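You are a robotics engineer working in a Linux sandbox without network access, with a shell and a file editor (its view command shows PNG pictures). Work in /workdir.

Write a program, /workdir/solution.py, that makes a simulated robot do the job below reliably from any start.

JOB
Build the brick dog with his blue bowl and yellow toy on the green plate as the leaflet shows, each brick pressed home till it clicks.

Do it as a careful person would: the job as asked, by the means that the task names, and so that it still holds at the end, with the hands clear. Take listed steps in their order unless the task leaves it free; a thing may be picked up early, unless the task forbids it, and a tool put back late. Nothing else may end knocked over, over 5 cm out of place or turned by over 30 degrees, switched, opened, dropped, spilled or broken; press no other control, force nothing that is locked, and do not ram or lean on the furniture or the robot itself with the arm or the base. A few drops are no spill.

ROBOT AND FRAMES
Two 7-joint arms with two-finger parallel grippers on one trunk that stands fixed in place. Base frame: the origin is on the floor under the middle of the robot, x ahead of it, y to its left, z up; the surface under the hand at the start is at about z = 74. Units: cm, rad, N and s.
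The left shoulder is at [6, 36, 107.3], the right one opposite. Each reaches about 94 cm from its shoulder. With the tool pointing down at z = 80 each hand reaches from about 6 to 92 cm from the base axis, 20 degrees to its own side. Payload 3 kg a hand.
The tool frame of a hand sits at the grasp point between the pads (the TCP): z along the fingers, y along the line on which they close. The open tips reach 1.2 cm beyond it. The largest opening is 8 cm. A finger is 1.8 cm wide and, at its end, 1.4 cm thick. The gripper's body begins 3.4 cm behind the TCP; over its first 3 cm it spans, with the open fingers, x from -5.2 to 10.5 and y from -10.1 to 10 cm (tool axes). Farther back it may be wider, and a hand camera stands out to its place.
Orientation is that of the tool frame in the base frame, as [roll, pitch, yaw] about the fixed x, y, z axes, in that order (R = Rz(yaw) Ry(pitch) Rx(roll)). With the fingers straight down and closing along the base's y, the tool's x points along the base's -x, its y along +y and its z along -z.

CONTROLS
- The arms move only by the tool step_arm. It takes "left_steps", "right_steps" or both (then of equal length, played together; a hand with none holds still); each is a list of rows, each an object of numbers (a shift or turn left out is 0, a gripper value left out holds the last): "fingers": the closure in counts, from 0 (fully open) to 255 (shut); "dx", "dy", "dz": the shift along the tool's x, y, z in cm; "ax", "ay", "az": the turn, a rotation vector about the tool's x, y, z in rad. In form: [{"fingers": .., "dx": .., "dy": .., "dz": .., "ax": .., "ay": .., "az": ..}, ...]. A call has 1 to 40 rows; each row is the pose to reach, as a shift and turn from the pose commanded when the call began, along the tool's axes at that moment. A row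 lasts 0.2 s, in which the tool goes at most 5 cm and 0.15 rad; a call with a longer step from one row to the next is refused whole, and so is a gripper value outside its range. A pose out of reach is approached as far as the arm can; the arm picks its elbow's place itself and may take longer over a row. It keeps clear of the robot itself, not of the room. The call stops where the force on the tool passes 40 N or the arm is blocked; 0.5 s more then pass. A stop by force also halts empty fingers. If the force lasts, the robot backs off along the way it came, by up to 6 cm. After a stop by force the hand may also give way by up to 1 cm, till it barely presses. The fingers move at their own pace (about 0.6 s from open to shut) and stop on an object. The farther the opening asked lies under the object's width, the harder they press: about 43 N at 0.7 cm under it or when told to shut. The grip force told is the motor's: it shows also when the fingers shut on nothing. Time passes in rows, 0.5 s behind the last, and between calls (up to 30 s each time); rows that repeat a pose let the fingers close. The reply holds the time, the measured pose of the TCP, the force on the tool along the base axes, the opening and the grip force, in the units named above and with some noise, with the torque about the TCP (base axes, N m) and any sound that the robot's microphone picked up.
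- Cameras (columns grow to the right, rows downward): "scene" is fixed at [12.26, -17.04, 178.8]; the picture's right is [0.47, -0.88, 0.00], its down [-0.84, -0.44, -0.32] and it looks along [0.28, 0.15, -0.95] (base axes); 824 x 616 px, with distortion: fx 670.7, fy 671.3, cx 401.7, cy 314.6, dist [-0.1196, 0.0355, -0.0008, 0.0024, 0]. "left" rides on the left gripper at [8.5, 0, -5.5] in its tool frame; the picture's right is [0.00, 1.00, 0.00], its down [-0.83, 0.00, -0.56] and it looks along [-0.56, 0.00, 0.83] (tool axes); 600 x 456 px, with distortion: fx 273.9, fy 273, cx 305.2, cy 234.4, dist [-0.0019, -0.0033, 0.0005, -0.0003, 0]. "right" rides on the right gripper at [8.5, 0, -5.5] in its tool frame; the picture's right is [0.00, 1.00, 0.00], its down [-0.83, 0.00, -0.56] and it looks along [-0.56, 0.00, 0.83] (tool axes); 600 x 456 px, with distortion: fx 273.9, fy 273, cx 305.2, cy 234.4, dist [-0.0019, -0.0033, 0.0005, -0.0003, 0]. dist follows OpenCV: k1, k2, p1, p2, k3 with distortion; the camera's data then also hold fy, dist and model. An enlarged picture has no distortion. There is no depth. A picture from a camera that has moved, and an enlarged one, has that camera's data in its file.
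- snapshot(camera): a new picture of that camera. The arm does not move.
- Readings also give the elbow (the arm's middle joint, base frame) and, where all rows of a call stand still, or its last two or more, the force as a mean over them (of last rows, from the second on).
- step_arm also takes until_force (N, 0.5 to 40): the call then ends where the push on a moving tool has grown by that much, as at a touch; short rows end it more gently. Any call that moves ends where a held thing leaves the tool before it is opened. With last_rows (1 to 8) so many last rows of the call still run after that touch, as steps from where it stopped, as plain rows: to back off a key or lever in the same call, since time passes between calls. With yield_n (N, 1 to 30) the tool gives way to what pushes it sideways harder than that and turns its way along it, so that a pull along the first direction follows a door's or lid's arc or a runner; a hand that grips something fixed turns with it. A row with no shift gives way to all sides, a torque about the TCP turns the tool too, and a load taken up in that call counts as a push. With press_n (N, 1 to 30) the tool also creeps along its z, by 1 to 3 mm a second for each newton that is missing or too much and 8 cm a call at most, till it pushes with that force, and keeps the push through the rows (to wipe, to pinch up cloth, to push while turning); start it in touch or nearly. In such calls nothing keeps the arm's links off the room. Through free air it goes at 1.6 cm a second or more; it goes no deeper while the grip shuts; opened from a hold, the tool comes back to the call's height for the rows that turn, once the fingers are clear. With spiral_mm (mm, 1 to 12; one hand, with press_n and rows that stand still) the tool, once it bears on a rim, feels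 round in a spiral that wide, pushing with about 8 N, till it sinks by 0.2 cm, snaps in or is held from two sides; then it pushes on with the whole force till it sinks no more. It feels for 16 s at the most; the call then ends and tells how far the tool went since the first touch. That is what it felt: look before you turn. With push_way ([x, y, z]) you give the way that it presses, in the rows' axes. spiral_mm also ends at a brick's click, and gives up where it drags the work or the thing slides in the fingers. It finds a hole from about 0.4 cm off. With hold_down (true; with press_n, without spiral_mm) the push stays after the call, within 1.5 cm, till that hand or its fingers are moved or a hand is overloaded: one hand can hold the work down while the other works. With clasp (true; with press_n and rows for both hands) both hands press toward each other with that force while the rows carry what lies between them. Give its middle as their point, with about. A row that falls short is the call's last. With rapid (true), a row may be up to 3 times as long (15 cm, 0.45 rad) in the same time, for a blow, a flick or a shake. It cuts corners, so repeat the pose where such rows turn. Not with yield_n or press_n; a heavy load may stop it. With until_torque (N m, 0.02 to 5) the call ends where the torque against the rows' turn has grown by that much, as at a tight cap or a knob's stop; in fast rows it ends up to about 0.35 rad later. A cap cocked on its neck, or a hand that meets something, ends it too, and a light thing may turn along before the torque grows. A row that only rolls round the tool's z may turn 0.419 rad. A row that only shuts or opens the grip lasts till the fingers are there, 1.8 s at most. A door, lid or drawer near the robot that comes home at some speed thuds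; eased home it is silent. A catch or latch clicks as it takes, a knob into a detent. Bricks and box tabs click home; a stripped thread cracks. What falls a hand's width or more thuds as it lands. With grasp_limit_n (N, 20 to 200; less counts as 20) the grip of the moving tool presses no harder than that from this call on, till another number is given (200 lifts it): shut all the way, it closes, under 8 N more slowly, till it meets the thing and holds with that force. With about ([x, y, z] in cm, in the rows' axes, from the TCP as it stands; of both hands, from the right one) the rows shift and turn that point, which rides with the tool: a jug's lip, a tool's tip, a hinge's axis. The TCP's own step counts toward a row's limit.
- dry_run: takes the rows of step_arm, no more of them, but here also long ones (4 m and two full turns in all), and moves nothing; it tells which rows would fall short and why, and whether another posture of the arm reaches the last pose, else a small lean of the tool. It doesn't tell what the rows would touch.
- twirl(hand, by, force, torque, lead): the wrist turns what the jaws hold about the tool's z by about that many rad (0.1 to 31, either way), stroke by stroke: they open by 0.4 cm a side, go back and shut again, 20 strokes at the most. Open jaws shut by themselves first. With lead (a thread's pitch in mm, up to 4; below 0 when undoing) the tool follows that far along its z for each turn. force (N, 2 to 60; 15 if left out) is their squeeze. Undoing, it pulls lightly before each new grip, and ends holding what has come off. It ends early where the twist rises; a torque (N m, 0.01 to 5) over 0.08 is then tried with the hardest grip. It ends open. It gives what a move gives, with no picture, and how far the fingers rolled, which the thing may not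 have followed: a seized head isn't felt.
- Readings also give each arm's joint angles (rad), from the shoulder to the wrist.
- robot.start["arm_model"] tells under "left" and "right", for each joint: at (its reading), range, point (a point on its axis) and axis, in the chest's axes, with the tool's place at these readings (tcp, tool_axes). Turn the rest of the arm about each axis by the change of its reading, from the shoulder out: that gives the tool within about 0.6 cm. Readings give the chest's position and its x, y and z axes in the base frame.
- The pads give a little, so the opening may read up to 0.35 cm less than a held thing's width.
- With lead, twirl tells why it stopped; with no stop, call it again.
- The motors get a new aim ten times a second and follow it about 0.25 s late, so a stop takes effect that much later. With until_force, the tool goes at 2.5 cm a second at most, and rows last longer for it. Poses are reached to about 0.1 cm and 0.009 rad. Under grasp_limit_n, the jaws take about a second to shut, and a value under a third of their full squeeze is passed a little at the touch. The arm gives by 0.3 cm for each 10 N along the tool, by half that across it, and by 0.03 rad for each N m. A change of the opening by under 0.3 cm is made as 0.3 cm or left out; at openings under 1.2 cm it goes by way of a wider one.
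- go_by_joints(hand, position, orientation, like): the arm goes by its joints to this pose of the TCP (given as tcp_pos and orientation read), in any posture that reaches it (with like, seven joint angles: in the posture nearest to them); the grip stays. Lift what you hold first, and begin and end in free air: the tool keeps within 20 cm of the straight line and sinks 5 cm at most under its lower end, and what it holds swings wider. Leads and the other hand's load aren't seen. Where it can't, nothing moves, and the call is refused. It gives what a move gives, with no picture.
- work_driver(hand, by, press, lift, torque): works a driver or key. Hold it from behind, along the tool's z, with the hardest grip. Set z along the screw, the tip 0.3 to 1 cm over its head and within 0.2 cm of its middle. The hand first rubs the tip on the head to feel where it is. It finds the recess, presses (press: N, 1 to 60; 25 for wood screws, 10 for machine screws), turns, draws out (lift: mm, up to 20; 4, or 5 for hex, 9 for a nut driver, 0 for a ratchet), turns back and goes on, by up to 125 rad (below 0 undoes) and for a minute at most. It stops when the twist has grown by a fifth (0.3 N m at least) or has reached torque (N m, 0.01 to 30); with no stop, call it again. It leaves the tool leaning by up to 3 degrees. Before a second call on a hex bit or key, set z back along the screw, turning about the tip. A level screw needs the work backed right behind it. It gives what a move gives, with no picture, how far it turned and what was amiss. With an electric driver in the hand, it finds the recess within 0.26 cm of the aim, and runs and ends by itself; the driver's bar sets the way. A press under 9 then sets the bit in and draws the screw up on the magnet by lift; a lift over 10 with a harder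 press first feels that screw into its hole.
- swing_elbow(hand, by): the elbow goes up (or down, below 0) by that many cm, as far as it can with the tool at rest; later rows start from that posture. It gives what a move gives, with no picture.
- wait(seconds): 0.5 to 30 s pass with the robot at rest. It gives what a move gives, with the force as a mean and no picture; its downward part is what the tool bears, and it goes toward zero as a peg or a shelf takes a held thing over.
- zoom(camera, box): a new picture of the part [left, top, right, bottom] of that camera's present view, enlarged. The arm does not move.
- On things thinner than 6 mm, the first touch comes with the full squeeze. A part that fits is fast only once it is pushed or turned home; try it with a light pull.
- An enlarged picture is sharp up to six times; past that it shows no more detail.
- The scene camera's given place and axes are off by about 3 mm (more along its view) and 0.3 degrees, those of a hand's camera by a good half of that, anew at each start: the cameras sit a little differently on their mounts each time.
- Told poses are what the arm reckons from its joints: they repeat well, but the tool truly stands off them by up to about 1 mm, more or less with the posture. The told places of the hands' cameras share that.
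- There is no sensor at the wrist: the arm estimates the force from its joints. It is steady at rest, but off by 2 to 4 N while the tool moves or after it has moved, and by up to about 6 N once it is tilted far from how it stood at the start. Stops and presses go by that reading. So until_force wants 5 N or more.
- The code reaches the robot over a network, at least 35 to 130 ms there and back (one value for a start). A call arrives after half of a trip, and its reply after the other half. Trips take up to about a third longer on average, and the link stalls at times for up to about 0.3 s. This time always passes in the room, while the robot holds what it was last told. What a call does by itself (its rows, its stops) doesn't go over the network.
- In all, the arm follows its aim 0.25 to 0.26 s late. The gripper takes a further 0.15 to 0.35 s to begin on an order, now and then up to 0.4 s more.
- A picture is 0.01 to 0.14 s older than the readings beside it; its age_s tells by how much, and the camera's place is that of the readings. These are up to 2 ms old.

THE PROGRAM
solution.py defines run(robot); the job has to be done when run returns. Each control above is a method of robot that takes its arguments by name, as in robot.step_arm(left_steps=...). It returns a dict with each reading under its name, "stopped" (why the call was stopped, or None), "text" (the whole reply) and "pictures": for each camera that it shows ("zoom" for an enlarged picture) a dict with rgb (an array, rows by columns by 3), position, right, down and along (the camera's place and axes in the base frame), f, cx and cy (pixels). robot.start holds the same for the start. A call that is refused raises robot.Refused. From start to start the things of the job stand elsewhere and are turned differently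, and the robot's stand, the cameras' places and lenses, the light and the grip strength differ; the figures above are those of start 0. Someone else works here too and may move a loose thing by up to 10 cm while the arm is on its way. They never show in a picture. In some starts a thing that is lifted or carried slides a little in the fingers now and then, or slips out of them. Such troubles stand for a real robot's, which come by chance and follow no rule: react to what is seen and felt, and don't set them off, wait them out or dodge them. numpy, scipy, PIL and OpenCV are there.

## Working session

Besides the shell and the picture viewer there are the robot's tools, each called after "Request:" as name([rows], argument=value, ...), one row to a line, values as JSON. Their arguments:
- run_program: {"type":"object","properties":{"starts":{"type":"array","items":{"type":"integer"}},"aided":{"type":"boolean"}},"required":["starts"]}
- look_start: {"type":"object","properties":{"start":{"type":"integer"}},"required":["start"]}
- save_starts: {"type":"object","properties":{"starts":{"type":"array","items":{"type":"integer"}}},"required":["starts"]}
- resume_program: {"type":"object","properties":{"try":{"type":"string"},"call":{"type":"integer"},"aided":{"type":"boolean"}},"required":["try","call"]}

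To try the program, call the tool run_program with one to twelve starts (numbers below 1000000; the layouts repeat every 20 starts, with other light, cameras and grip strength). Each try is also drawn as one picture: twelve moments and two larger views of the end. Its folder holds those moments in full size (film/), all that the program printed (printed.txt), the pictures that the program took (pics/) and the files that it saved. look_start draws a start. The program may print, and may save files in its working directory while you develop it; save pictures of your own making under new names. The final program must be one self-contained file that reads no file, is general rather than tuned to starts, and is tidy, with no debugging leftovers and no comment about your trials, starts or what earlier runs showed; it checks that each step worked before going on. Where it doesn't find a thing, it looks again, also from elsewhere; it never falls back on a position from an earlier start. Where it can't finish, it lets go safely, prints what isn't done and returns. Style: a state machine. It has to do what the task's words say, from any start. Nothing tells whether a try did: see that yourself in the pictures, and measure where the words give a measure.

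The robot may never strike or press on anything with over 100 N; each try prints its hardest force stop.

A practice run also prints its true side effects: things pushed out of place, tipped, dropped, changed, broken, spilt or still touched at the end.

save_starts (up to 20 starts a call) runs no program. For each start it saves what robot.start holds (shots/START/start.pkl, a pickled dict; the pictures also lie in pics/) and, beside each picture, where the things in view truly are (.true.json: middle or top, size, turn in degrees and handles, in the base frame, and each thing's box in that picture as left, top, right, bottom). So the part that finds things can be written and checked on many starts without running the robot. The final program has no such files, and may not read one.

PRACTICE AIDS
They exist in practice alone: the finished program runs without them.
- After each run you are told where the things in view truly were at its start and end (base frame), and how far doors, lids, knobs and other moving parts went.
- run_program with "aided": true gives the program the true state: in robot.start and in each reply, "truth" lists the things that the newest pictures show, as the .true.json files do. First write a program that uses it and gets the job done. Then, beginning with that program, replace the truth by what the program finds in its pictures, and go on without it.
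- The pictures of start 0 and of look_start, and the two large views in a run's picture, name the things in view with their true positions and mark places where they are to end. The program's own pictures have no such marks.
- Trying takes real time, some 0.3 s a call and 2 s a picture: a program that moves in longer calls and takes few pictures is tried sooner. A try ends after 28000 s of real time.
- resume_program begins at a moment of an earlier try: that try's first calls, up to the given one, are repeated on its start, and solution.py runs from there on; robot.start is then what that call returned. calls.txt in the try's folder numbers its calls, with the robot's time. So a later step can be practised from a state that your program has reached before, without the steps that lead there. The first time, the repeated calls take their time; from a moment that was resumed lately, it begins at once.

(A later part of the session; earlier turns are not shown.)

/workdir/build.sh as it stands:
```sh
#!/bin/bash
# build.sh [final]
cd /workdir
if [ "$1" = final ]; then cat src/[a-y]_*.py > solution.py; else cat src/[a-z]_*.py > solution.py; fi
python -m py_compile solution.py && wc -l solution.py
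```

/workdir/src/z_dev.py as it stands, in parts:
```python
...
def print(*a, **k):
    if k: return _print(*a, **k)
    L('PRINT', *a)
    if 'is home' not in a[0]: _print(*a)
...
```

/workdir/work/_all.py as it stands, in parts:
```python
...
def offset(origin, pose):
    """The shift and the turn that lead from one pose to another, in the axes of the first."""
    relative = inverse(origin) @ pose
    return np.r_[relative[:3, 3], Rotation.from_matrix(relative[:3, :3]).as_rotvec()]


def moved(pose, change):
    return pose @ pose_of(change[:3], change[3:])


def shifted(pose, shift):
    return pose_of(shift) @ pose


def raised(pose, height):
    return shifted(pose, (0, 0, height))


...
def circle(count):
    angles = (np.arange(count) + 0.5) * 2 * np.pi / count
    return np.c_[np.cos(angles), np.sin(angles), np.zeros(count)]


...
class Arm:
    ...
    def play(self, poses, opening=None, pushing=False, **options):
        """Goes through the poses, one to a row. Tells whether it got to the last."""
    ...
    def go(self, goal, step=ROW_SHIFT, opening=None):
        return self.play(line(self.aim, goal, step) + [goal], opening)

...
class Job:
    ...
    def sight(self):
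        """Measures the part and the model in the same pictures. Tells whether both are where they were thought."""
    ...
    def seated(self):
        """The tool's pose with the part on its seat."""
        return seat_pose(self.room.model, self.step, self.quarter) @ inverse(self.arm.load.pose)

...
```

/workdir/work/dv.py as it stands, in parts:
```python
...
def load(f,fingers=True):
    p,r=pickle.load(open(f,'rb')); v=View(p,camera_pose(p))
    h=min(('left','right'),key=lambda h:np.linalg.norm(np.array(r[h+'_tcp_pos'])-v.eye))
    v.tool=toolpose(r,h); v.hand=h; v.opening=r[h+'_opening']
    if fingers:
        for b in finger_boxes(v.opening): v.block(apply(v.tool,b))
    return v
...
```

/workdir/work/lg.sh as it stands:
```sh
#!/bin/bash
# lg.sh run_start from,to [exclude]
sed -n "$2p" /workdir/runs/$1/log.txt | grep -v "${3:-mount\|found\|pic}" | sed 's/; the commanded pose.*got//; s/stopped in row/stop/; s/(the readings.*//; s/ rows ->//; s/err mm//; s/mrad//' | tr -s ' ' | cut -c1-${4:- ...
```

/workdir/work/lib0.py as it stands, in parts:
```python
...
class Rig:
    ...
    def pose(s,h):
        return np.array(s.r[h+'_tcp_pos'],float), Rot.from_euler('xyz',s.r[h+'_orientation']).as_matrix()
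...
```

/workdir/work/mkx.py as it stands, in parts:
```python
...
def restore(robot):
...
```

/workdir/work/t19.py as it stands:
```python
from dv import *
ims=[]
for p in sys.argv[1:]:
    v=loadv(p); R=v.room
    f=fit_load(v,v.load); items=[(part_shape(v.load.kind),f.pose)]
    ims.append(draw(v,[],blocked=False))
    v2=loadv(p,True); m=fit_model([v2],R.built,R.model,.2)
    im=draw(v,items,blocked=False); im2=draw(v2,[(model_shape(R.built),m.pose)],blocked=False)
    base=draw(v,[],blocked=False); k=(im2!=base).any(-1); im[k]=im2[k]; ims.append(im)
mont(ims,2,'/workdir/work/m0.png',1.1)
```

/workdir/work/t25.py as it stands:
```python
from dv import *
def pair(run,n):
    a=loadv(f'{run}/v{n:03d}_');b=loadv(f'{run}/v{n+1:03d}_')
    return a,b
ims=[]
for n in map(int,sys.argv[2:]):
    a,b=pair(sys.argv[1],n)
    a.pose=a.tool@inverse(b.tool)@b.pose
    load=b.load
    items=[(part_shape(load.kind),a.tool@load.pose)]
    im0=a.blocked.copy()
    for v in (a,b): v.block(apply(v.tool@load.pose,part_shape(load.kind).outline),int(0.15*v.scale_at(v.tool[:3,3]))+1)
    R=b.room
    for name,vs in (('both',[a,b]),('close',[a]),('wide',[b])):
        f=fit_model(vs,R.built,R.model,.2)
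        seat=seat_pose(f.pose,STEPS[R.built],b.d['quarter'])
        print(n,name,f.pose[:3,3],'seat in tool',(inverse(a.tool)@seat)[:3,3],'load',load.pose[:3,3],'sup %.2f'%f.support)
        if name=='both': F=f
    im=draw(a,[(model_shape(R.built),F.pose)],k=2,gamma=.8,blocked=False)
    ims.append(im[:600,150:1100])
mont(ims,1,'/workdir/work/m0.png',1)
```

Request:
resume_program(try="016_start11", call=452)

```text
start 11: the program ran to its end; ended at 621 s after 73 calls; force stops 0; side effects: brick dog is still touched; picture: runs/019_start11/film.png
truly, at the start (base frame, cm): green base plate middle [41.9, -31.3, 74.5], turned -175.0 degrees; white two-by-two brick middle [51.0, -1.4, 75.2], turned -18.0 degrees; white two-by-two brick middle [27.8, -33.1, 75.2], turned -45.0 degrees; blue two-by-two brick middle [57.7, -33.1, 75.2], turned -35.0 degrees; yellow two-by-two brick middle [28.9, -0.4, 75.2], turned -51.0 degrees; brown two-by-eight building plate middle [41.8, -47.7, 74.5], turned 169.0 degrees; orange two-by-two building plate middle [35.7, 30.3, 74.5], turned -38.0 degrees; brown two-by-four brick middle [47.7, -18.0, 75.2], turned 162.0 degrees; white two-by-two brick middle [40.6, -3.3, 75.2], turned -120.0 degrees; brown two-by-two brick middle [58.4, -0.7, 75.2], turned -92.0 degrees; black two-by-two building plate middle [31.6, 6.1, 74.5], turned -171.0 degrees; red two-by-two building plate middle [54.8, -46.7, 74.5], turned -169.0 degrees; brown one-by-two brick middle [36.5, 16.7, 75.2], turned 96.0 degrees; beige two-by-three brick middle [46.3, 14.9, 75.2], turned -52.0 degrees; white one-by-two building plate middle [37.1, -19.5, 74.5], turned 169.0 degrees; black one-by-two building plate middle [41.0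, 2.7, 74.5], turned 141.0 degrees
truly, at the end (base frame, cm): green base plate middle [41.7, -31.3, 74.5], turned -174.0 degrees; white two-by-two brick middle [44.9, -31.0, 75.8], turned -84.0 degrees; white two-by-two brick middle [41.7, -31.3, 78.4], turned -84.0 degrees; blue two-by-two brick middle [49.3, -27.3, 75.8], turned 6.0 degrees; yellow two-by-two brick middle [50.0, -33.7, 75.8], turned -84.0 degrees; brown two-by-eight building plate middle [40.1, -31.5, 77.1], turned -174.0 degrees; orange two-by-two building plate middle [49.3, -27.3, 77.1], turned -84.0 degrees; brown two-by-four brick middle [36.9, -31.8, 78.4], turned -174.0 degrees; white two-by-two brick middle [35.3, -31.9, 75.8], turned -174.0 degrees; brown two-by-two brick middle [44.9, -31.0, 78.5], turned -84.0 degrees; black two-by-two building plate middle [38.5, -31.6, 79.6], turned 96.0 degrees; red two-by-two building plate middle [45.0, -31.0, 79.8], turned -84.0 degrees; brown one-by-two brick middle [34.5, -32.0, 80.3], turned 96.0 degrees; beige two-by-three brick middle [45.9, -30.9, 81.0], turned -174.0 degrees; white one-by-two building plate middle [34.5, -32.0, 81.6], turned 96.0 degrees; black one-by-two building plate middle [47.3, -30.7, 83.4], turned 96.0 degrees
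done
```

```bash
cd /workdir && cat runs/019_start11/probe.txt
```

```text
-0.42 0 [-4.55  0.34 h 2.78 F  6.9]  
-0.36 0 [-3.93  0.10 h 2.98 F  7.8] pop 
-0.3 0 [-2.81  0.01 h 1.68 F  0.4]  
-0.25 0 [-2.21  0.07 h 1.68 F  2.4]  
-0.2 0 [-1.24  0.38 h 1.69 F  2.3]  
-0.15 0 [-1.15  0.49 h 1.79 F  3.4]  
-0.1 0 [-0.50  0.05 h 1.79 F  3.4]  
-0.05 0 [-0.58 -0.16 h 1.49 F  2.5]  
0 0 [-0.19 -0.02 h 1.59 F  1.9]  
0.05 0 [ 0.75 -0.43 h 1.79 F  1.8]  
0.1 0 [ 1.04 -0.30 h 1.69 F  1.9]  
0.15 0 [ 1.53 -0.14 h 1.59 F  0.7]  
seat moved [ 1.59 -0.63  0.79] [ 41.68 -31.3   74.02] [-0.01  0.    1.32]
-0.05 0 [-0.94  0.41 h 2.89 F  7.4]  
-0.05 0.05 [-0.60  0.04 h 1.49 F  2.7]  
-0.05 0.1 [-0.60  0.95 h 2.59 F  6.7]  
-0.05 0.15 [-0.35  1.47 h 2.68 F  6.1]  
-0.05 0.2 [-1.37  2.58 h 2.58 F  7.9]  
-0.05 -0.05 [-0.96 -0.40 h 2.09 F  5.5]  
-0.05 -0.1 [-0.91 -0.90 h 2.09 F  2.8]  
-0.05 -0.15 [-0.94 -1.60 h 2.19 F  3.1]  
-0.05 -0.2 [-0.69 -2.08 h 2.19 F  4.3]  
seat moved [ 1.99 -0.41  0.69] [ 41.66 -31.3   74.02] [-0.01 -0.    1.31]
```

```bash
cd /workdir
cat > work/at.py <<'EOF'
import sys,re
run,state,n=sys.argv[1:4]; k=int(sys.argv[4]) if len(sys.argv)>4 else 0
pic=None;hits=[]
for l in open(f'/workdir/runs/{run}/log.txt'):
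    w=l.split()
    if len(w)>2 and w[1]=='pic': pic=w[2]
    if len(w)>2 and w[1]==state and w[2]==n: hits.append((float(w[0]),pic))
t,pic=hits[k]
c=[l.split() for l in open(f'/workdir/runs/{run}/calls.txt')]
print(run,t,pic,[x for x in c if len(x)>3 and x[3]=='step_arm' and abs(float(x[1])-t)<.06])
EOF
python work/at.py 016_start5 PRESS 2; python work/at.py 016_start8 PRESS 6; python work/at.py 016_start19 PRESS 6;  python work/at.py 016_start13 PRESS 5; python work/at.py 014_start12 PRESS 2
```

```text
016_start5 104.8 v059_2_ALIGN [['109', '104.8', 's', 'step_arm']]
016_start8 211.9 v089_6_ALIGN [['202', '211.9', 's', 'step_arm']]
016_start19 232.7 v094_6_ALIGN [['208', '232.7', 's', 'step_arm']]
016_start13 308.9 v131_5_ALIGN [['271', '308.9', 's', 'step_arm']]
014_start12 97.9 v056_2_ALIGN [['99', '97.9', 's', 'step_arm']]
```

```bash
cd /workdir && cat > work/x4.py <<'EOF'
def run(robot):
    job=restore(robot); arm=job.arm; out=open("probe.txt","w",buffering=1)
    job.sight(); z0=job.seated()[2,3]
    offs=[(0,0,0),(.1,0,0),(-.1,0,0),(0,.1,0),(0,-.1,0),(0,0,0),(.07,.07,0),(-.07,.07,0),(.07,-.07,0),(-.07,-.07,0),(0,0,.02),(0,0,-.02),(.17,0,0),(-.17,0,0),(0,.17,0),(0,-.17,0),(0,0,0)]
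    for dx,dy,a in offs:
        job.sight()
        s=job.seated(); dz=s[2,3]-z0; s=raised(s,-dz); g=moved(s,(dx,dy,0,0,0,a))
        arm.go(raised(g,.7),.2)
        arm.play([raised(g,h) for h in (.5,.3,.12,.12)],pushing=True)
        o=offset(s,arm.tool)*10
        print("%5.2f %5.2f %5.2f [%5.2f %5.2f] %s h%5.2f F%5.1f dz%5.2f"%(dx,dy,a,o[0],o[1],np.round(o[3:]*100).astype(int),-o[2],arm.reply[arm.side+"_wrist_force"][2],dz*10),arm.reply.get("heard") or "",np.round(job.room.model[:3,3],2),np.round(arm.load.pose[:3,3],2),file=out)
        arm.play([raised(g,.5)],pushing=True)
        arm.go(raised(s,1.1),.3)
    print("done")
EOF
python work/mkx.py work/x4.py 016_start5/v059 016_start8/v089 016_start19/v094 016_start13/v131 014_start12/v056
```

```text
1805 solution.py
```

Request:
resume_program(try="016_start5", call=109)

```text
start 5: the program ran to its end; ended at 192 s after 106 calls; force stops 0; side effects: brick dog is still touched; picture: runs/020_start5/film.png
truly, at the start (base frame, cm): green base plate middle [49.5, -8.8, 74.5], turned -108.0 degrees; white two-by-two brick middle [55.6, -23.6, 75.2], turned 151.0 degrees; white two-by-two brick middle [67.9, -8.8, 75.2], turned -125.0 degrees; blue two-by-two brick middle [40.7, -24.5, 75.2], turned -126.0 degrees; yellow two-by-two brick middle [70.2, 21.5, 75.2], turned 41.0 degrees; brown two-by-eight building plate middle [58.3, -48.1, 74.5], turned -16.0 degrees; orange two-by-two building plate middle [35.8, 7.7, 74.5], turned -45.0 degrees; brown two-by-four brick middle [66.3, -26.7, 75.2], turned 163.0 degrees; white two-by-two brick middle [74.7, -36.1, 75.2], turned 114.0 degrees; brown two-by-two brick middle [46.7, 23.8, 75.2], turned 0.0 degrees; black two-by-two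 building plate middle [52.1, 6.2, 74.5], turned -151.0 degrees; red two-by-two building plate middle [52.9, -32.1, 74.5], turned -126.0 degrees; brown one-by-two brick middle [54.6, 22.5, 75.2], turned 95.0 degrees; beige two-by-three brick middle [53.5, 15.9, 75.2], turned 132.0 degrees; white one-by-two building plate middle [60.9, -7.8, 74.5], turned 112.0 degrees; black one-by-two building plate middle [62.9, 13.7, 74.5], turned 176.0 degrees
truly, at the end (base frame, cm): green base plate middle [50.0, -9.7, 74.9], turned -111.0 degrees; white two-by-two brick middle [47.7, -15.7, 76.0], turned 159.0 degrees; white two-by-two brick middle [51.1, -6.7, 76.3], turned -111.0 degrees; blue two-by-two brick middle [40.7, -24.5, 75.2], turned -126.0 degrees; yellow two-by-two brick middle [55.8, -3.3, 76.9], turned 69.0 degrees; brown two-by-eight building plate middle [58.3, -48.1, 74.5], turned -16.0 degrees; orange two-by-two building plate middle [35.8, 7.7, 74.5], turned -45.0 degrees; brown two-by-four brick middle [66.3, -26.7, 75.2], turned 163.0 degrees; white two-by-two brick middle [74.7, -36.1, 75.2], turned 114.0 degrees; brown two-by-two brick middle [46.7, 23.8, 75.2], turned 0.0 degrees; black two-by-two building plate middle [52.1, 6.2, 74.5], turned -151.0 degrees; red two-by-two building plate middle [52.9, -32.1, 74.5], turned -126.0 degrees; brown one-by-two brick middle [54.6, 22.5, 75.2], turned 95.0 degrees; beige two-by-three brick middle [53.5, 15.9, 75.2], turned 132.0 degrees; white one-by-two building plate middle [60.9, -7.8, 74.5], turned 112.0 degrees; black one-by-two building plate middle [62.9, 13.7, 74.5], turned 176.0 degrees
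done
```

Request:
resume_program(try="016_start8", call=202)

```text
start 8: the program ran to its end; ended at 302 s after 106 calls; force stops 0; side effects: brick dog is still touched; picture: runs/021_start8/film.png
truly, at the start (base frame, cm): green base plate middle [42.0, -13.4, 74.5], turned -92.0 degrees; white two-by-two brick middle [44.8, -37.4, 75.2], turned -160.0 degrees; white two-by-two brick middle [59.6, -38.6, 75.2], turned 132.0 degrees; blue two-by-two brick middle [32.3, -55.9, 75.2], turned 26.0 degrees; yellow two-by-two brick middle [52.3, -5.8, 75.2], turned -98.0 degrees; brown two-by-eight building plate middle [56.2, -22.1, 74.5], turned 114.0 degrees; orange two-by-two building plate middle [51.6, 11.2, 74.5], turned 62.0 degrees; brown two-by-four brick middle [30.6, -20.2, 75.2], turned 48.0 degrees; white two-by-two brick middle [33.8, -32.7, 75.2], turned 15.0 degrees; brown two-by-two brick middle [34.5, 1.9, 75.2], turned -164.0 degrees; black two-by-two building plate middle [34.5, 30.0, 74.5], turned -118.0 degrees; red two-by-two building plate middle [52.2, -49.6, 74.5], turned -32.0 degrees; brown one-by-two brick middle [54.5, 3.7, 75.2], turned 171.0 degrees; beige two-by-three brick middle [38.5, 14.2, 75.2], turned 82.0 degrees; white one-by-two building plate middle [46.2, -47.5, 74.5], turned 176.0 degrees; black one-by-two building plate middle [30.9, 14.3, 74.5], turned -38.0 degrees
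truly, at the end (base frame, cm): green base plate middle [42.4, -13.5, 74.5], turned -92.0 degrees; white two-by-two brick middle [42.5, -7.1, 75.8], turned -92.0 degrees; white two-by-two brick middle [42.3, -16.7, 75.8], turned 178.0 degrees; blue two-by-two brick middle [45.3, -21.6, 75.8], turned -2.0 degrees; yellow two-by-two brick middle [38.9, -21.4, 75.8], turned -92.0 degrees; brown two-by-eight building plate middle [42.4, -11.9, 77.1], turned -92.0 degrees; orange two-by-two building plate middle [45.3, -21.6, 77.1], turned -2.0 degrees; brown two-by-four brick middle [42.7, -8.8, 79.5], turned 89.0 degrees; white two-by-two brick middle [33.8, -32.7, 75.2], turned 15.0 degrees; brown two-by-two brick middle [34.5, 1.9, 75.2], turned -164.0 degrees; black two-by-two building plate middle [34.5, 30.0, 74.5], turned -118.0 degrees; red two-by-two building plate middle [52.2, -49.6, 74.5], turned -32.0 degrees; brown one-by-two brick middle [54.5, 3.7, 75.2], turned 171.0 degrees; white one-by-two building plate middle [46.2, -47.5, 74.5], turned 176.0 degrees; black one-by-two building plate middle [30.9, 14.3, 74.5], turned -38.0 degrees; black one-by-two brick middle [59.7, 3.7, 75.2], turned -85.0 degrees
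done
```

```bash
cd /workdir && cat runs/020_start5/probe.txt; echo; cat runs/021_start8/probe.txt
```

```text
 0.00  0.00  0.00 [-0.28  0.03] [1 3 1] h 3.21 F  4.3 dz-0.08  [49.43 -8.85 73.88] [ 0.04 -0.    2.  ]
 0.10  0.00  0.00 [ 0.83  0.25] [ 1  1 -2] h 3.41 F  6.0 dz-0.57  [49.5  -8.9  73.84] [ 0.04 -0.    1.99]
-0.10  0.00  0.00 [-1.54 -0.53] [ 1  1 -5] h 3.32 F  5.9 dz-0.40  [49.58 -8.96 73.86] [0.05 0.   1.99]
 0.00  0.10  0.00 [-0.12  0.77] [-8 -1 -3] h 3.21 F  5.9 dz-0.32  [49.55 -8.91 73.87] [ 0.04 -0.    1.99]
 0.00 -0.10  0.00 [-0.78 -0.76] [ 1 -4  2] h 4.22 F  7.2 dz-0.58  [49.61 -8.98 73.83] [0.04 0.   1.99]
 0.00  0.00  0.00 [-0.53 -0.14] [ 0 -2  0] h 3.41 F  4.5 dz 0.27  [49.64 -8.99 73.93] [0.03 0.   2.  ]
 0.07  0.07  0.00 [ 0.19  0.60] [ 0  0 -4] h 3.21 F  4.7 dz 1.47  [49.64 -9.02 74.04] [0.03 0.   2.  ]
-0.07  0.07  0.00 [-1.24  0.55] [ 2 -1  2] h 3.52 F  4.9 dz 2.87  [49.68 -9.08 74.18] [ 0.04 -0.    1.99]
 0.07 -0.07  0.00 [ 0.17 -0.78] [ 2 -1 -5] h 3.41 F  5.8 dz 2.81  [49.71 -9.19 74.17] [0.03 0.   1.99]
-0.07 -0.07  0.00 [-0.97 -0.95] [-5 -4 -1] h 3.22 F  6.6 dz 3.12  [49.75 -9.3  74.19] [0.03 0.   2.  ]
 0.00  0.00  0.02 [-0.76 -0.19] [-1 -3 25] h 3.32 F  5.5 dz 2.85  [49.77 -9.43 74.18] [ 0.04 -0.    1.99]
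 0.00  0.00 -0.02 [-0.61  0.01] [  0  -3 -15] h 3.52 F  5.4 dz 2.88  [49.75 -9.51 74.17] [0.03 0.   1.99]
 0.17  0.00  0.00 [ 1.12 -0.34] [ 0 -2  0] h 3.41 F  5.4 dz 2.97  [49.79 -9.6  74.18] [0.03 0.   1.99]
-0.17  0.00  0.00 [-2.66 -0.25] [-4  1 -1] h 4.43 F  6.5 dz 2.57  [49.86 -9.75 74.14] [0.04 0.   1.99]
 0.00  0.17  0.00 [-0.54  1.19] [ 1 -1  2] h 4.52 F  6.1 dz-0.04  [49.84 -9.66 73.9 ] [ 0.04 -0.    1.99]
 0.00 -0.17  0.00 [-1.06 -2.05] [-4 -1  1] h 4.41 F  7.4 dz-0.02  [49.84 -9.64 73.9 ] [0.03 0.   2.  ]
 0.00  0.00  0.00 [-0.19  0.11] [-1  1  1] h 3.41 F  5.7 dz 0.15  [49.89 -9.66 73.92] [0.04 0.   1.99]

 0.00  0.00  0.00 [ 0.35  0.27] [ 2  0 -1] h 4.29 F  9.1 dz-0.08  [ 42.24 -13.17  73.96] [0.02 0.07 1.89]
 0.10  0.00  0.00 [ 0.77  0.13] [ 4 -1 -2] h 4.29 F  7.9 dz-0.28  [ 42.25 -13.17  73.94] [0.03 0.06 1.88]
-0.10  0.00  0.00 [-1.30  0.17] [ 2  1 -2] h 4.29 F  9.6 dz-0.09  [ 42.26 -13.14  73.96] [0.03 0.07 1.89]
 0.00  0.10  0.00 [-0.42  0.82] [-1  0  0] h 4.49 F  9.1 dz-0.21  [ 42.25 -13.13  73.95] [0.03 0.07 1.89]
 0.00 -0.10  0.00 [-0.68 -1.18] [-4  2  2] h 4.20 F  8.5 dz-0.16  [ 42.27 -13.17  73.95] [0.02 0.07 1.9 ]
 0.00  0.00  0.00 [-0.46  0.08] [-1  0  1] h 4.39 F  8.0 dz-0.29  [ 42.31 -13.19  73.93] [0.02 0.07 1.9 ]
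 0.07  0.07  0.00 [ 0.31  0.40] [-1  1  0] h 4.19 F  9.6 dz 0.16  [ 42.31 -13.21  73.96] [0.   0.07 1.92]
-0.07  0.07  0.00 [-0.50  1.08] [-2  1 -1] h 4.49 F  6.6 dz-0.11  [ 42.31 -13.22  73.95] [0.02 0.06 1.9 ]
 0.07 -0.07  0.00 [ 0.12 -0.94] [-4 -2 -1] h 3.60 F  7.1 dz 0.06  [ 42.32 -13.19  73.96] [0.02 0.07 1.9 ]
-0.07 -0.07  0.00 [-1.08 -0.45] [ 1  2 -2] h 4.59 F  8.9 dz 1.22  [ 42.37 -13.12  74.1 ] [0.02 0.06 1.9 ]
 0.00  0.00  0.02 [-0.27  0.59] [ 4  1 21] h 4.39 F 10.2 dz-0.16  [ 42.48 -13.11  73.94] [0.02 0.07 1.9 ]
 0.00  0.00 -0.02 [-0.48  0.28] [ -3   0 -20] h 4.29 F 10.4 dz-0.11  [ 42.49 -13.12  73.95] [0.02 0.06 1.9 ]
 0.17  0.00  0.00 [ 1.31  0.58] [-2 -1 -2] h 4.49 F  7.5 dz-0.19  [ 42.51 -13.15  73.94] [0.02 0.07 1.9 ]
-0.17  0.00  0.00 [-2.26  0.57] [-2 -1  3] h 4.49 F  5.9 dz-0.21  [ 42.54 -13.17  73.95] [0.03 0.06 1.88]
 0.00  0.17  0.00 [-0.59  2.38] [-1  0  4] h 4.38 F  7.2 dz-0.15  [ 42.56 -13.18  73.95] [0.03 0.06 1.89]
 0.00 -0.17  0.00 [-0.67 -1.41] [ 1  0 -2] h 3.60 F  5.6 dz-0.07  [ 42.57 -13.21  73.96] [0.03 0.06 1.89]
 0.00  0.00  0.00 [-0.41  0.04] [-1 -2 -2] h 4.49 F  8.7 dz-0.17  [ 42.65 -13.25  73.95] [0.03 0.06 1.89]
```

```bash
cd /workdir && n=$(grep -n " PRESS 2" runs/016_start5/log.txt | head -1 | cut -d: -f1); work/lg.sh 016_start5 $((n-6)),$((n+44)) 'mount\|found\|pic' 120; cd work; python t25.py 016_start8 88; python t19.py 016_start8/v088
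```

```text
 104.8 l 5 [54.83 -2.16 77.66] h-17 [-0.4 -0. -0.3] [ 2 -3 2] F [-0.1, -0.4, 0.7] o 3.08 until
 104.8 load mm[-0.2 -0. 0.2] [ 0 -1 0] sup 0.89 in hand [ 0.04 -0.02 2. ]
 104.8 model [49.43 -8.86 73.90 y73.0] mm[ 0.4 -0. -0.1] [-1 0 -1] sup 0.80
 104.8 PRESS 2 yellow 2x2 brick
 106.4 l 4 [54.87 -2.14 77.24] h-17 [ 0.1 -0.3 0.2] [ 2 -3 1] F [-1.2, -0.5, 2.4] o 3.08 
 108.4 l 7 [54.73 -2.04 76.21] h-17 [-2. -0.6 -7.4] [-2 -1 1] F [-0.7, 0.1, 13.4] o 3.08 
 109.4 l 2 [54.72 -2.03 76.15] h-17 [-2.3 -0.6 -8. ] [-1 1 1] F [-1.3, 0.9, 15.7] o 3.08 
 111.7 l 9 [54.68 -2. 75.95] h-17 [ -2.7 -0.8 -10. ] [ 2 -1 1] F [-0.7, 0.9, 19.4] o 3.08 
 112.7 l 2 [54.87 -2.14 76.92] h-17 [0.1 0.3 0.1] [-4 1 -1] F [-1.2, -0.3, 1.2] o 3.08 
 112.7 RESEAT 2 yellow 2x2 brick
 112.7 load mm[-0. 0. 0.] [ 0 -1 0] sup 0.89 in hand [ 0.04 -0.01 1.99]
 112.7 model [49.45 -8.83 73.90 y73.1] mm[ 0.3 -0.1 -0. ] [0 1 1] sup 0.79
 114.3 l 4 [54.87 -2.14 77.42] h-17 [ 0.3 0.3 -0.2] [-4 1 -1] F [-0.8, -0.6, -0.5] o 3.08 
 114.3 PRESS 2 yellow 2x2 brick
 115.5 l 3 [54.92 -2.13 77.2 ] h-17 [-0.3 -0.1 -0.3] [-4 1 0] F [-1.2, -0.1, 0.4] o 3.08 
 117.5 l 7 [54.78 -2.02 76.18] h-17 [-1.9 -0.9 -7.7] [1 1 2] F [-1.6, 1.7, 16.9] o 3.08 
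 120.0 l 9 [54.74 -1.99 75.95] h-17 [ -2.6 -1.1 -10. ] [ 3 -1 2] F [-0.5, 1.7, 20.6] o 3.08 
 121.0 l 2 [54.92 -2.13 76.92] h-17 [0.6 0. 0.6] [-4 1 0] F [0.4, 0.2, 1.4] o 3.08 
 121.0 RESEAT 2 yellow 2x2 brick
 121.0 load mm[ 0.3 -0. -0.3] [ 0 -1 0] sup 0.90 in hand [ 0.04 -0.01 1.99]
 121.0 model [49.43 -8.82 73.88 y73.0] mm[ 0. 0.2 -0.2] [ 0 0 -1] sup 0.78
 122.4 l 3 [54.92 -2.13 77.42] h-17 [-0. -0.2 -0.2] [-4 1 0] F [-1.2, -0.2, 0.0] o 3.08 
 122.4 PRESS 2 yellow 2x2 brick
 123.6 l 3 [54.84 -2.11 77.17] h-17 [-0.4 -0. -0.2] [-4 0 -1] F [-1.1, -0.8, 1.2] o 3.08 
 125.5 l 7 [54.7 -2. 76.14] h-17 [-2. -0.9 -7.9] [ 1 -12 -1] F [-2.5, 1.8, 16.0] o 3.08 
 127.9 l 9 [54.66 -1.97 75.93] h-17 [-2.8 -1.1 -9.9] [ 3 -15 1] F [-2.2, 1.3, 19.2] o 3.08 
 128.9 l 2 [54.84 -2.11 76.89] h-17 [-0. -0.4 -0.6] [-2 -2 1] F [-0.2, 0.0, 3.7] o 3.08 
 128.9 RESEAT 2 yellow 2x2 brick
 128.9 load mm[ 0.5 0. -0.4] [ 0 -1 0] sup 0.90 in hand [ 0.04 -0. 1.99]
 128.9 model [49.52 -8.88 73.89 y72.9] mm[-0.3 -1. 0.1] [ 0 1 -2] sup 0.79
 130.5 l 4 [54.84 -2.11 77.39] h-17 [-0.1 0.3 -0.3] [-4 0 -1] F [-0.5, -0.9, 0.7] o 3.08 
 130.5 PRESS 2 yellow 2x2 brick
 131.7 l 3 [55.05 -2.21 77.22] h-17 [ 0.1 0.1 -0.1] [ 4 2 -4] F [-1.8, 0.1, 0.3] o 3.08 
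 133.6 l 7 [54.92 -2.1 76.19] h-17 [-1.9 -0.8 -7.7] [ 2 1 -4] F [-2.7, 0.6, 16.5] o 3.08 
 136.0 l 9 [54.87 -2.07 75.95] h-17 [ -2.5 -1.1 -10.1] [ 4 -1 -4] F [-1.7, 0.4, 20.1] o 3.08 
 137.0 l 2 [55.05 -2.21 76.93] h-17 [ 0.5 0.1 -0.2] [ 4 2 -4] F [-1.2, -0.7, 2.3] o 3.08 
 137.0 RESEAT 2 yellow 2x2 brick
 137.0 load mm[-0.1 0. 0.1] [0 0 0] sup 0.90 in hand [0.04 0. 1.99]
88 both [ 42.227 -13.16   73.972] seat in tool [-0.038  0.047  3.067] load [0.025 0.072 1.89 ] sup 0.81
88 close [ 42.218 -13.172  73.97 ] seat in tool [-0.051  0.041  3.068] load [0.025 0.072 1.89 ] sup 0.84
88 wide [ 42.242 -13.165  73.958] seat in tool [-0.038  0.061  3.088] load [0.025 0.072 1.89 ] sup 0.80
```

View /workdir/work/m0.png

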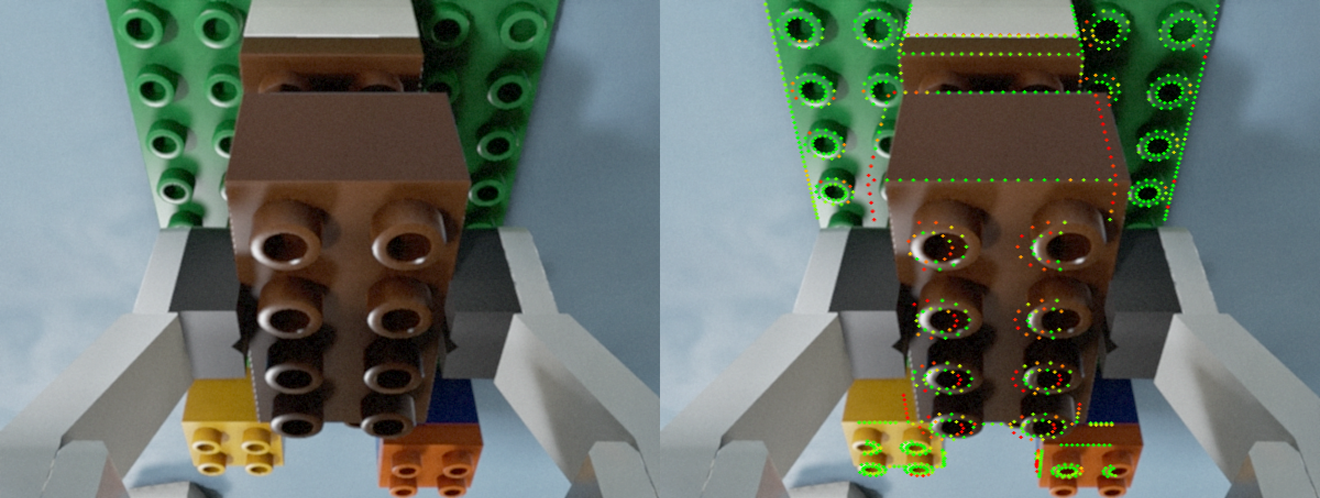

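```bash
cd /workdir && n=$(grep -n " GRASP 6" runs/016_start8/log.txt | head -1 | cut -d: -f1); work/lg.sh 016_start8 $((n-2)),$((n+40)) 'found\|model' 130; cat work/t19.py
```

```text
 187.9 pic v082_6_APPROACH_z
 187.9 + brown 2x4 brick [30.71 -20.13 73.97 y47.8] 0.94 
 187.9 GRASP 6 brown 2x4 brick
 187.9 dry run: falls short
 187.9 CHOOSE 6 brown 2x4 brick
 187.9 plan left brown 2x4 brick cost 0.4 ready True cpu 0.0
 187.9 APPROACH 6 brown 2x4 brick
 192.6 r 13 [ 36. -54. 108.] h-0 [ 0.8 0.5 -0.3] [2 2 2] F [-1.2, -2.1, -0.7] o 4.77 
 198.4 l 22 [ 30.71 -20.13 82.85] h-132 [ 0.9 0.3 -0.4] [-2 0 1] F [-0.1, 0.1, 0.9] o 4.8 
 198.4 pic v083_6_APPROACH
 198.4 pic v084_6_APPROACH_z
 198.4 + brown 2x4 brick [30.95 -20.22 73.92 y47.7] 0.91 
 198.4 GRASP 6 brown 2x4 brick
 200.8 l 3 [ 30.95 -20.22 78.85] h-132 [0. 0.6 0.3] [-2 0 -4] F [-0.6, 1.1, 1.4] o 4.8 
 202.8 l 7 [ 30.95 -20.22 75.85] h-132 [ 0.4 0. -0.4] [-2 0 -4] F [1.2, 0.0, 1.6] o 4.8 until
 204.5 l 1 [ 30.96 -20.21 75.86] h-132 [ 0.1 0. -0.4] [-1 0 2] F [0.7, -0.2, 1.5] o 3.09 
 205.9 l 4 [ 30.95 -20.22 79.85] h-132 [-0.3 -0.3 0. ] [-2 0 1] F [0.8, 0.2, 0.0] o 3.09 
 205.9 pic v085_6_GRASP_z
 205.9 load mm[-0.3 -0.5 -0.7] [ 0 -1 0] sup 0.51 in hand [-0.03 0.05 1.92]
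 205.9 CARRY 6 brown 2x4 brick
 208.4 l 7 [42.11 -8.51 85.11] h-91 [0.2 0.5 0.4] [-1 4 -3] F [-0.8, 0.8, 1.1] o 3.09 
 208.4 pic v086_6_CARRY
 208.4 mount [ 8.52 0.09 -5.4 ] [-468. -469. 1520.]
 208.4 ALIGN 6 brown 2x4 brick
 208.4 pic v087_6_ALIGN_z
 208.4 load mm[-0. -0.2 -0. ] [0 1 0] sup 0.53 in hand [-0.03 0.07 1.92]
 210.3 l 4 [42.3 -8.27 82.22] h-91 [-0.2 -0.1 0.2] [0 1 4] F [1.1, 1.4, 1.9] o 3.09 
 211.9 l 5 [42.3 -8.27 80.22] h-91 [-0.6 0.1 -0.3] [ 2 -1 4] F [-1.4, -0.8, 2.7] o 3.09 until
 211.9 pic v088_6_ALIGN_z
 211.9 load mm[ 0.5 -0. 0.3] [ 0 -1 -1] sup 0.52 in hand [0.02 0.07 1.89]
 211.9 pic v089_6_ALIGN
 211.9 PRESS 6 brown 2x4 brick
 213.8 l 4 [42.28 -8.39 79.77] h-92 [-0.1 -0.1 -0.4] [ 3 0 -3] F [0.1, 0.5, 3.6] o 3.09 
 216.2 l 9 [42.08 -8.16 78.19] h-92 [ -2.8 2. -13.1] [-3 -4 -4] F [0.6, 2.9, 29.8] o 3.09 
 218.6 l 9 [42.02 -8.08 77.81] h-92 [ -3.6 2.7 -16.6] [ -6 -11 -4] F [-2.8, 4.4, 38.7] o 3.09 
 219.5 l 2 [42.28 -8.39 79.44] h-92 [ 0.5 0.2 -0.6] [ 2 0 -3] F [0.8, 0.3, 3.1] o 3.09 
 219.5 RESEAT 6 brown 2x4 brick
 219.5 pic v090_6_RESEAT_z
 219.5 load mm[-0.4 -0. -0.2] [0 0 0] sup 0.51 in hand [-0.02 0.07 1.91]
 219.5 pic v091_6_RESEAT
from dv import *
ims=[]
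for p in sys.argv[1:]:
    v=loadv(p); R=v.room
    f=fit_load(v,v.load); items=[(part_shape(v.load.kind),f.pose)]
    ims.append(draw(v,[],blocked=False))
    v2=loadv(p,True); m=fit_model([v2],R.built,R.model,.2)
    im=draw(v,items,blocked=False); im2=draw(v2,[(model_shape(R.built),m.pose)],blocked=False)
    base=draw(v,[],blocked=False); k=(im2!=base).any(-1); im[k]=im2[k]; ims.append(im)
mont(ims,2,'/workdir/work/m0.png',1.1)
```

```bash
cd /workdir && cat > work/x5.py <<'EOF'
def run(robot):
    job=restore(robot); arm=job.arm; out=open("probe.txt","w",buffering=1)
    job.sight(); z0=job.seated()[2,3]
    offs=[(.13,0),(-.13,0),(0,.13),(0,-.13),(.14,.14),(-.14,.14),(.14,-.14),(-.14,-.14)]
    for rad,lev in ((.12,.3),(.17,.3),(.17,.2)):
      print("radius",rad,"level",lev,file=out)
      for dx,dy in offs:
        s=job.seated(); dz=s[2,3]-z0; s=raised(s,-dz); g=moved(s,(dx,dy,0,0,0,0))
        arm.go(raised(g,.7),.2)
        arm.play([raised(g,h) for h in (.5,lev,lev)],pushing=True)
        o1=offset(s,arm.tool)*10
        ring=[shifted(raised(g,lev),rad*k) for k in circle(8)]
        arm.play(ring+ring[:1]+[raised(g,lev)]*2,pushing=True)
        o=offset(s,arm.tool)*10;F=arm.reply[arm.side+"_wrist_force"][2];hd=arm.reply.get("heard") or ""
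        arm.play([raised(g,.55)],pushing=True)
        arm.go(raised(s,1.1),.3)
        job.sight()
        print("%5.2f %5.2f [%5.2f %5.2f] h%5.2f -> [%5.2f %5.2f] h%5.2f F%5.1f"%(dx,dy,o1[0],o1[1],-o1[2],o[0],o[1],-o[2],F),hd,"moved",np.round(offset(s,job.seated())[:3]*10,1),file=out)
    print("done")
EOF
python work/mkx.py work/x5.py 016_start5/v059 016_start8/v089 016_start19/v094 016_start13/v131 014_start12/v056
```

```text
1805 solution.py
```

Request:
resume_program(try="016_start5", call=109)

```text
start 5: the program ran to its end; ended at 285 s after 172 calls; force stops 0; side effects: brick dog is still touched; picture: runs/022_start5/film.png
truly, at the start (base frame, cm): green base plate middle [49.5, -8.8, 74.5], turned -108.0 degrees; white two-by-two brick middle [55.6, -23.6, 75.2], turned 151.0 degrees; white two-by-two brick middle [67.9, -8.8, 75.2], turned -125.0 degrees; blue two-by-two brick middle [40.7, -24.5, 75.2], turned -126.0 degrees; yellow two-by-two brick middle [70.2, 21.5, 75.2], turned 41.0 degrees; brown two-by-eight building plate middle [58.3, -48.1, 74.5], turned -16.0 degrees; orange two-by-two building plate middle [35.8, 7.7, 74.5], turned -45.0 degrees; brown two-by-four brick middle [66.3, -26.7, 75.2], turned 163.0 degrees; white two-by-two brick middle [74.7, -36.1, 75.2], turned 114.0 degrees; brown two-by-two brick middle [46.7, 23.8, 75.2], turned 0.0 degrees; black two-by-two building plate middle [52.1, 6.2, 74.5], turned -151.0 degrees; red two-by-two building plate middle [52.9, -32.1, 74.5], turned -126.0 degrees; brown one-by-two brick middle [54.6, 22.5, 75.2], turned 95.0 degrees; beige two-by-three brick middle [53.5, 15.9, 75.2], turned 132.0 degrees; white one-by-two building plate middle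 [60.9, -7.8, 74.5], turned 112.0 degrees; black one-by-two building plate middle [62.9, 13.7, 74.5], turned 176.0 degrees
truly, at the end (base frame, cm): green base plate middle [49.8, -8.6, 74.9], turned -113.0 degrees; white two-by-two brick middle [47.3, -14.6, 75.9], turned 157.0 degrees; white two-by-two brick middle [51.0, -5.7, 76.3], turned -113.0 degrees; blue two-by-two brick middle [40.7, -24.5, 75.2], turned -126.0 degrees; yellow two-by-two brick middle [55.8, -2.5, 76.8], turned 67.0 degrees; brown two-by-eight building plate middle [58.3, -48.1, 74.5], turned -16.0 degrees; orange two-by-two building plate middle [35.8, 7.7, 74.5], turned -45.0 degrees; brown two-by-four brick middle [66.3, -26.7, 75.2], turned 163.0 degrees; white two-by-two brick middle [74.7, -36.1, 75.2], turned 114.0 degrees; brown two-by-two brick middle [46.7, 23.8, 75.2], turned 0.0 degrees; black two-by-two building plate middle [52.1, 6.2, 74.5], turned -151.0 degrees; red two-by-two building plate middle [52.9, -32.1, 74.5], turned -126.0 degrees; brown one-by-two brick middle [54.6, 22.5, 75.2], turned 95.0 degrees; beige two-by-three brick middle [53.5, 15.9, 75.2], turned 132.0 degrees; white one-by-two building plate middle [60.9, -7.8, 74.5], turned 112.0 degrees; black one-by-two building plate middle [62.9, 13.7, 74.5], turned 176.0 degrees
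done
```

Request:
resume_program(try="016_start19", call=208)

```text
start 19: the program ran to its end; ended at 416 s after 172 calls; force stops 0; side effects: brick dog is still touched; picture: runs/023_start19/film.png
truly, at the start (base frame, cm): green base plate middle [58.2, -13.0, 74.5], turned -172.0 degrees; white two-by-two brick middle [39.4, -27.8, 75.2], turned 130.0 degrees; white two-by-two brick middle [32.5, -0.3, 75.2], turned 73.0 degrees; blue two-by-two brick middle [33.1, -27.4, 75.2], turned 54.0 degrees; yellow two-by-two brick middle [51.4, 15.2, 75.2], turned -120.0 degrees; brown two-by-eight building plate middle [63.0, -38.5, 74.5], turned -87.0 degrees; orange two-by-two building plate middle [35.7, 22.1, 74.5], turned -63.0 degrees; brown two-by-four brick middle [63.8, -26.4, 75.2], turned 54.0 degrees; white two-by-two brick middle [45.5, -26.6, 75.2], turned -161.0 degrees; brown two-by-two brick middle [62.8, 1.1, 75.2], turned -139.0 degrees; black two-by-two building plate middle [50.7, -2.1, 74.5], turned -43.0 degrees; red two-by-two building plate middle [38.3, -6.9, 74.5], turned -87.0 degrees; brown one-by-two brick middle [40.3, 0.7, 75.2], turned 55.0 degrees; beige two-by-three brick middle [65.0, 27.3, 75.2], turned -110.0 degrees; white one-by-two building plate middle [55.5, -29.9, 74.5], turned -92.0 degrees; black one-by-two building plate middle [33.5, 7.5, 74.5], turned -36.0 degrees
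truly, at the end (base frame, cm): green base plate middle [57.7, -13.2, 75.2], turned -172.0 degrees; white two-by-two brick middle [60.9, -12.8, 76.5], turned -172.0 degrees; white two-by-two brick middle [32.5, -0.3, 75.2], turned 73.0 degrees; blue two-by-two brick middle [65.2, -9.0, 76.5], turned 98.0 degrees; yellow two-by-two brick middle [66.1, -15.3, 76.5], turned 98.0 degrees; brown two-by-eight building plate middle [56.2, -13.4, 77.8], turned 8.0 degrees; orange two-by-two building plate middle [65.2, -9.0, 77.8], turned -82.0 degrees; brown two-by-four brick middle [53.0, -13.9, 79.4], turned -172.0 degrees; white two-by-two brick middle [51.4, -14.1, 76.5], turned 8.0 degrees; brown two-by-two brick middle [62.8, 1.1, 75.2], turned -139.0 degrees; black two-by-two building plate middle [50.7, -2.1, 74.5], turned -43.0 degrees; red two-by-two building plate middle [38.3, -6.9, 74.5], turned -87.0 degrees; brown one-by-two brick middle [40.3, 0.7, 75.2], turned 55.0 degrees; beige two-by-three brick middle [65.0, 27.3, 75.2], turned -110.0 degrees; white one-by-two building plate middle [55.5, -29.9, 74.5], turned -92.0 degrees; black one-by-two building plate middle [33.5, 7.5, 74.5], turned -36.0 degrees
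done
```

```bash
cd /workdir && cat runs/022_start5/probe.txt; echo; cat runs/023_start19/probe.txt; grep " load " runs/023_start19/log.txt | head -2
```

```text
radius 0.12 level 0.3
 0.13  0.00 [ 1.24  0.17] h 4.42 -> [ 1.40  0.34] h 3.32 F  0.5  moved [ 0.1  0.4 -0.1]
-0.13  0.00 [-1.85  0.15] h 4.33 -> [-1.17  0.68] h 3.53 F  2.6  moved [-1.3 -0.5  0.5]
 0.00  0.13 [ 0.36  1.68] h 4.52 -> [ 0.11  1.55] h 4.52 F  4.7  moved [ 1.5  1.2 -0.2]
 0.00 -0.13 [-0.13 -1.57] h 4.12 -> [-0.06 -0.65] h 3.72 F  1.0  moved [-1.5 -0.2  0.5]
 0.14  0.14 [ 0.93  1.53] h 4.42 -> [ 0.95  1.94] h 3.62 F  0.7  moved [ 0.3  0.4 -0. ]
-0.14  0.14 [-1.81  1.55] h 4.53 -> [-1.97  1.71] h 4.43 F  4.5  moved [-0.1  1.1 -0.2]
 0.14 -0.14 [ 0.64 -1.79] h 4.22 -> [ 1.06 -1.08] h 4.12 F  3.8  moved [ 1.4  0.4 -0.1]
-0.14 -0.14 [-1.41 -1.68] h 4.33 -> [-1.93 -1.31] h 3.43 F  3.4  moved [-1.3 -0.3 -0.2]
radius 0.17 level 0.3
 0.13  0.00 [ 1.46  0.08] h 3.72 -> [ 1.10  0.61] h 3.62 F  0.0  moved [-0.5  0.7 -0. ]
-0.13  0.00 [-1.00 -0.02] h 4.53 -> [-1.26  0.17] h 3.53 F  0.9  moved [-0.4 -0.1 -1. ]
 0.00  0.13 [ 0.42  1.05] h 3.82 -> [-0.08  1.11] h 3.93 F  0.1  moved [-0.1  0.9 -0. ]
 0.00 -0.13 [-0.09 -1.80] h 4.42 -> [-0.07 -1.39] h 3.52 F  1.0  moved [-1.3 -0.6  0.4]
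 0.14  0.14 [ 0.82  1.34] h 4.02 -> [ 0.91  1.31] h 3.72 F  1.1  moved [-0.3  0.1  0. ]
-0.14  0.14 [-1.77  1.51] h 4.33 -> [-2.08  1.83] h 4.23 F  3.8  moved [ 0.1  1.3 -0.1]
 0.14 -0.14 [ 1.39 -1.23] h 4.32 -> [ 1.30 -0.88] h 4.32 F  4.8  moved [ 2.1 -0.5  0.1]
-0.14 -0.14 [-1.79 -1.17] h 4.23 -> [-1.73 -1.61] h 3.43 F  1.1  moved [-0.7 -0.7  0.1]
radius 0.17 level 0.2
 0.13  0.00 [ 1.22 -0.21] h 3.52 -> [ 0.76  0.59] h 3.12 F  3.9  moved [-0.8 -0.6  0.3]
-0.13  0.00 [-1.97 -0.44] h 3.43 -> [-2.16  0.79] h 3.44 F  4.2  moved [-1.3 -0.3  0.4]
 0.00  0.13 [-0.04  1.45] h 3.53 -> [-0.89  1.76] h 3.23 F  3.2  moved [-1.  -0.2  0.6]
 0.00 -0.13 [-0.79 -1.47] h 3.33 -> [-1.26 -1.30] h 3.23 F  2.6  moved [-1.2 -0.7  0.7]
 0.14  0.14 [ 1.24  1.67] h 3.32 -> [ 0.79  1.31] h 3.22 F  2.2  moved [-0.8 -0.6  0.3]
-0.14  0.14 [-1.50  1.21] h 3.14 -> [-1.65  1.38] h 3.14 F  3.1  moved [-0.8 -0.8  0.3]
 0.14 -0.14 [ 1.00 -1.32] h 3.52 -> [ 0.50 -1.23] h 3.42 F  4.3  moved [-1.3 -0.8  0.6]
-0.14 -0.14 [-1.57 -1.33] h 3.44 -> [-2.14 -0.33] h 3.14 F  3.6  moved [-1.  -0.5  0.4]

radius 0.12 level 0.3
 0.13  0.00 [ 1.42  0.34] h 4.36 -> [ 1.91  0.41] h 4.36 F  5.5  moved [-1.3 -0.6 -0.6]
-0.13  0.00 [-0.70  0.42] h 3.66 -> [-1.98 -0.47] h 3.56 F  2.7  moved [-1.  -0.2 -0.6]
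 0.00  0.13 [ 0.06  1.20] h 4.86 -> [ 0.48  1.77] h 3.56 F  2.6  moved [-1.2  0.8 -0.3]
 0.00 -0.13 [-0.10 -1.41] h 4.36 -> [ 0.68 -1.21] h 4.16 F  3.3  moved [ 0.5 -0.  -0.4]
 0.14  0.14 [ 1.74  1.43] h 4.36 -> [ 1.79  1.84] h 4.36 F  3.5  moved [-0.1 -0.1 -0.2]
-0.14  0.14 [-1.41  1.00] h 4.36 -> [-1.88  0.74] h 3.76 F  0.1  moved [-0.7  0.  -0.5]
 0.14 -0.14 [ 1.09 -1.63] h 4.46 -> [ 1.26 -1.40] h 4.36 F  3.2  moved [-0.1  0.1 -0.3]
-0.14 -0.14 [-0.86 -1.06] h 4.46 -> [-0.94 -1.17] h 4.36 F  3.2  moved [ 0.3 -0.  -1. ]
radius 0.17 level 0.3
 0.13  0.00 [ 1.40  0.11] h 4.46 -> [ 2.46 -0.25] h 4.45 F  4.5  moved [ 0.5  0.3 -0.4]
-0.13  0.00 [-0.35 -0.03] h 3.56 -> [-0.55 -0.06] h 3.56 F  3.4  moved [-0.6  0.3 -0.5]
 0.00  0.13 [ 0.69  1.47] h 4.36 -> [ 0.63  1.87] h 3.76 F  2.9  moved [-0.3 -0.  -2.4]
 0.00 -0.13 [ 0.03 -1.65] h 4.46 -> [ 0.77 -1.15] h 3.56 F  3.4  moved [-0.2 -0.6 -0.5]
 0.14  0.14 [ 1.18  1.01] h 4.66 -> [ 1.85  2.01] h 3.56 F  4.0  moved [-0.1  0.5 -0.4]
-0.14  0.14 [-1.36  1.39] h 4.46 -> [-1.06  1.43] h 3.66 F  0.9  moved [-0.9  1.  -0.6]
 0.14 -0.14 [ 1.27 -1.82] h 4.36 -> [ 2.44 -0.67] h 4.35 F  2.8  moved [-0.6 -0.5 -0.5]
-0.14 -0.14 [-1.40 -1.25] h 4.56 -> [-0.05 -1.58] h 4.36 F  4.1  moved [ 0.1  0.1 -0.5]
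radius 0.17 level 0.2
 0.13  0.00 [ 2.21  0.05] h 4.45 -> [ 2.87 -0.37] h 4.35 F  3.7  moved [ 1.3 -0.2 -0.4]
-0.13  0.00 [-0.62 -0.88] h 4.26 -> [-0.45 -0.66] h 3.36 F  3.5  moved [-0.4  0.4 -0.1]
 0.00  0.13 [-0.76  1.25] h 3.46 -> [ 0.03  1.35] h 3.26 F  3.0  moved [-0.4 -0.2 -0.6]
 0.00 -0.13 [ 0.13 -1.48] h 3.16 -> [ 0.56 -0.92] h 3.16 F  2.6  moved [-0.3  0.1 -1. ]
 0.14  0.14 [ 1.17  1.25] h 3.25 -> [ 1.82  0.92] h 3.35 F  3.6  moved [-0.6  0.2 -0.4]
-0.14  0.14 [-1.28  1.02] h 3.57 -> [-0.80  1.18] h 3.46 F  3.7  moved [-0.4  0.2 -0.3]
 0.14 -0.14 [ 1.62 -1.52] h 3.45 -> [ 1.77 -1.90] h 3.45 F  2.8  moved [-0.5  0.1 -0.5]
-0.14 -0.14 [-0.53 -1.70] h 3.37 -> [-0.38 -1.38] h 3.37 F  2.0  moved [-0.2  0.1 -0.8]
   0.0     load mm[-0.  0. -0.] mrad[0 0 0] sup 0.90 in hand [-0.01  0.    1.87]
 240.3     load mm[-0. -0.  0.] mrad[0 0 0] sup 0.90 in hand [-0.01 -0.    1.87]
```

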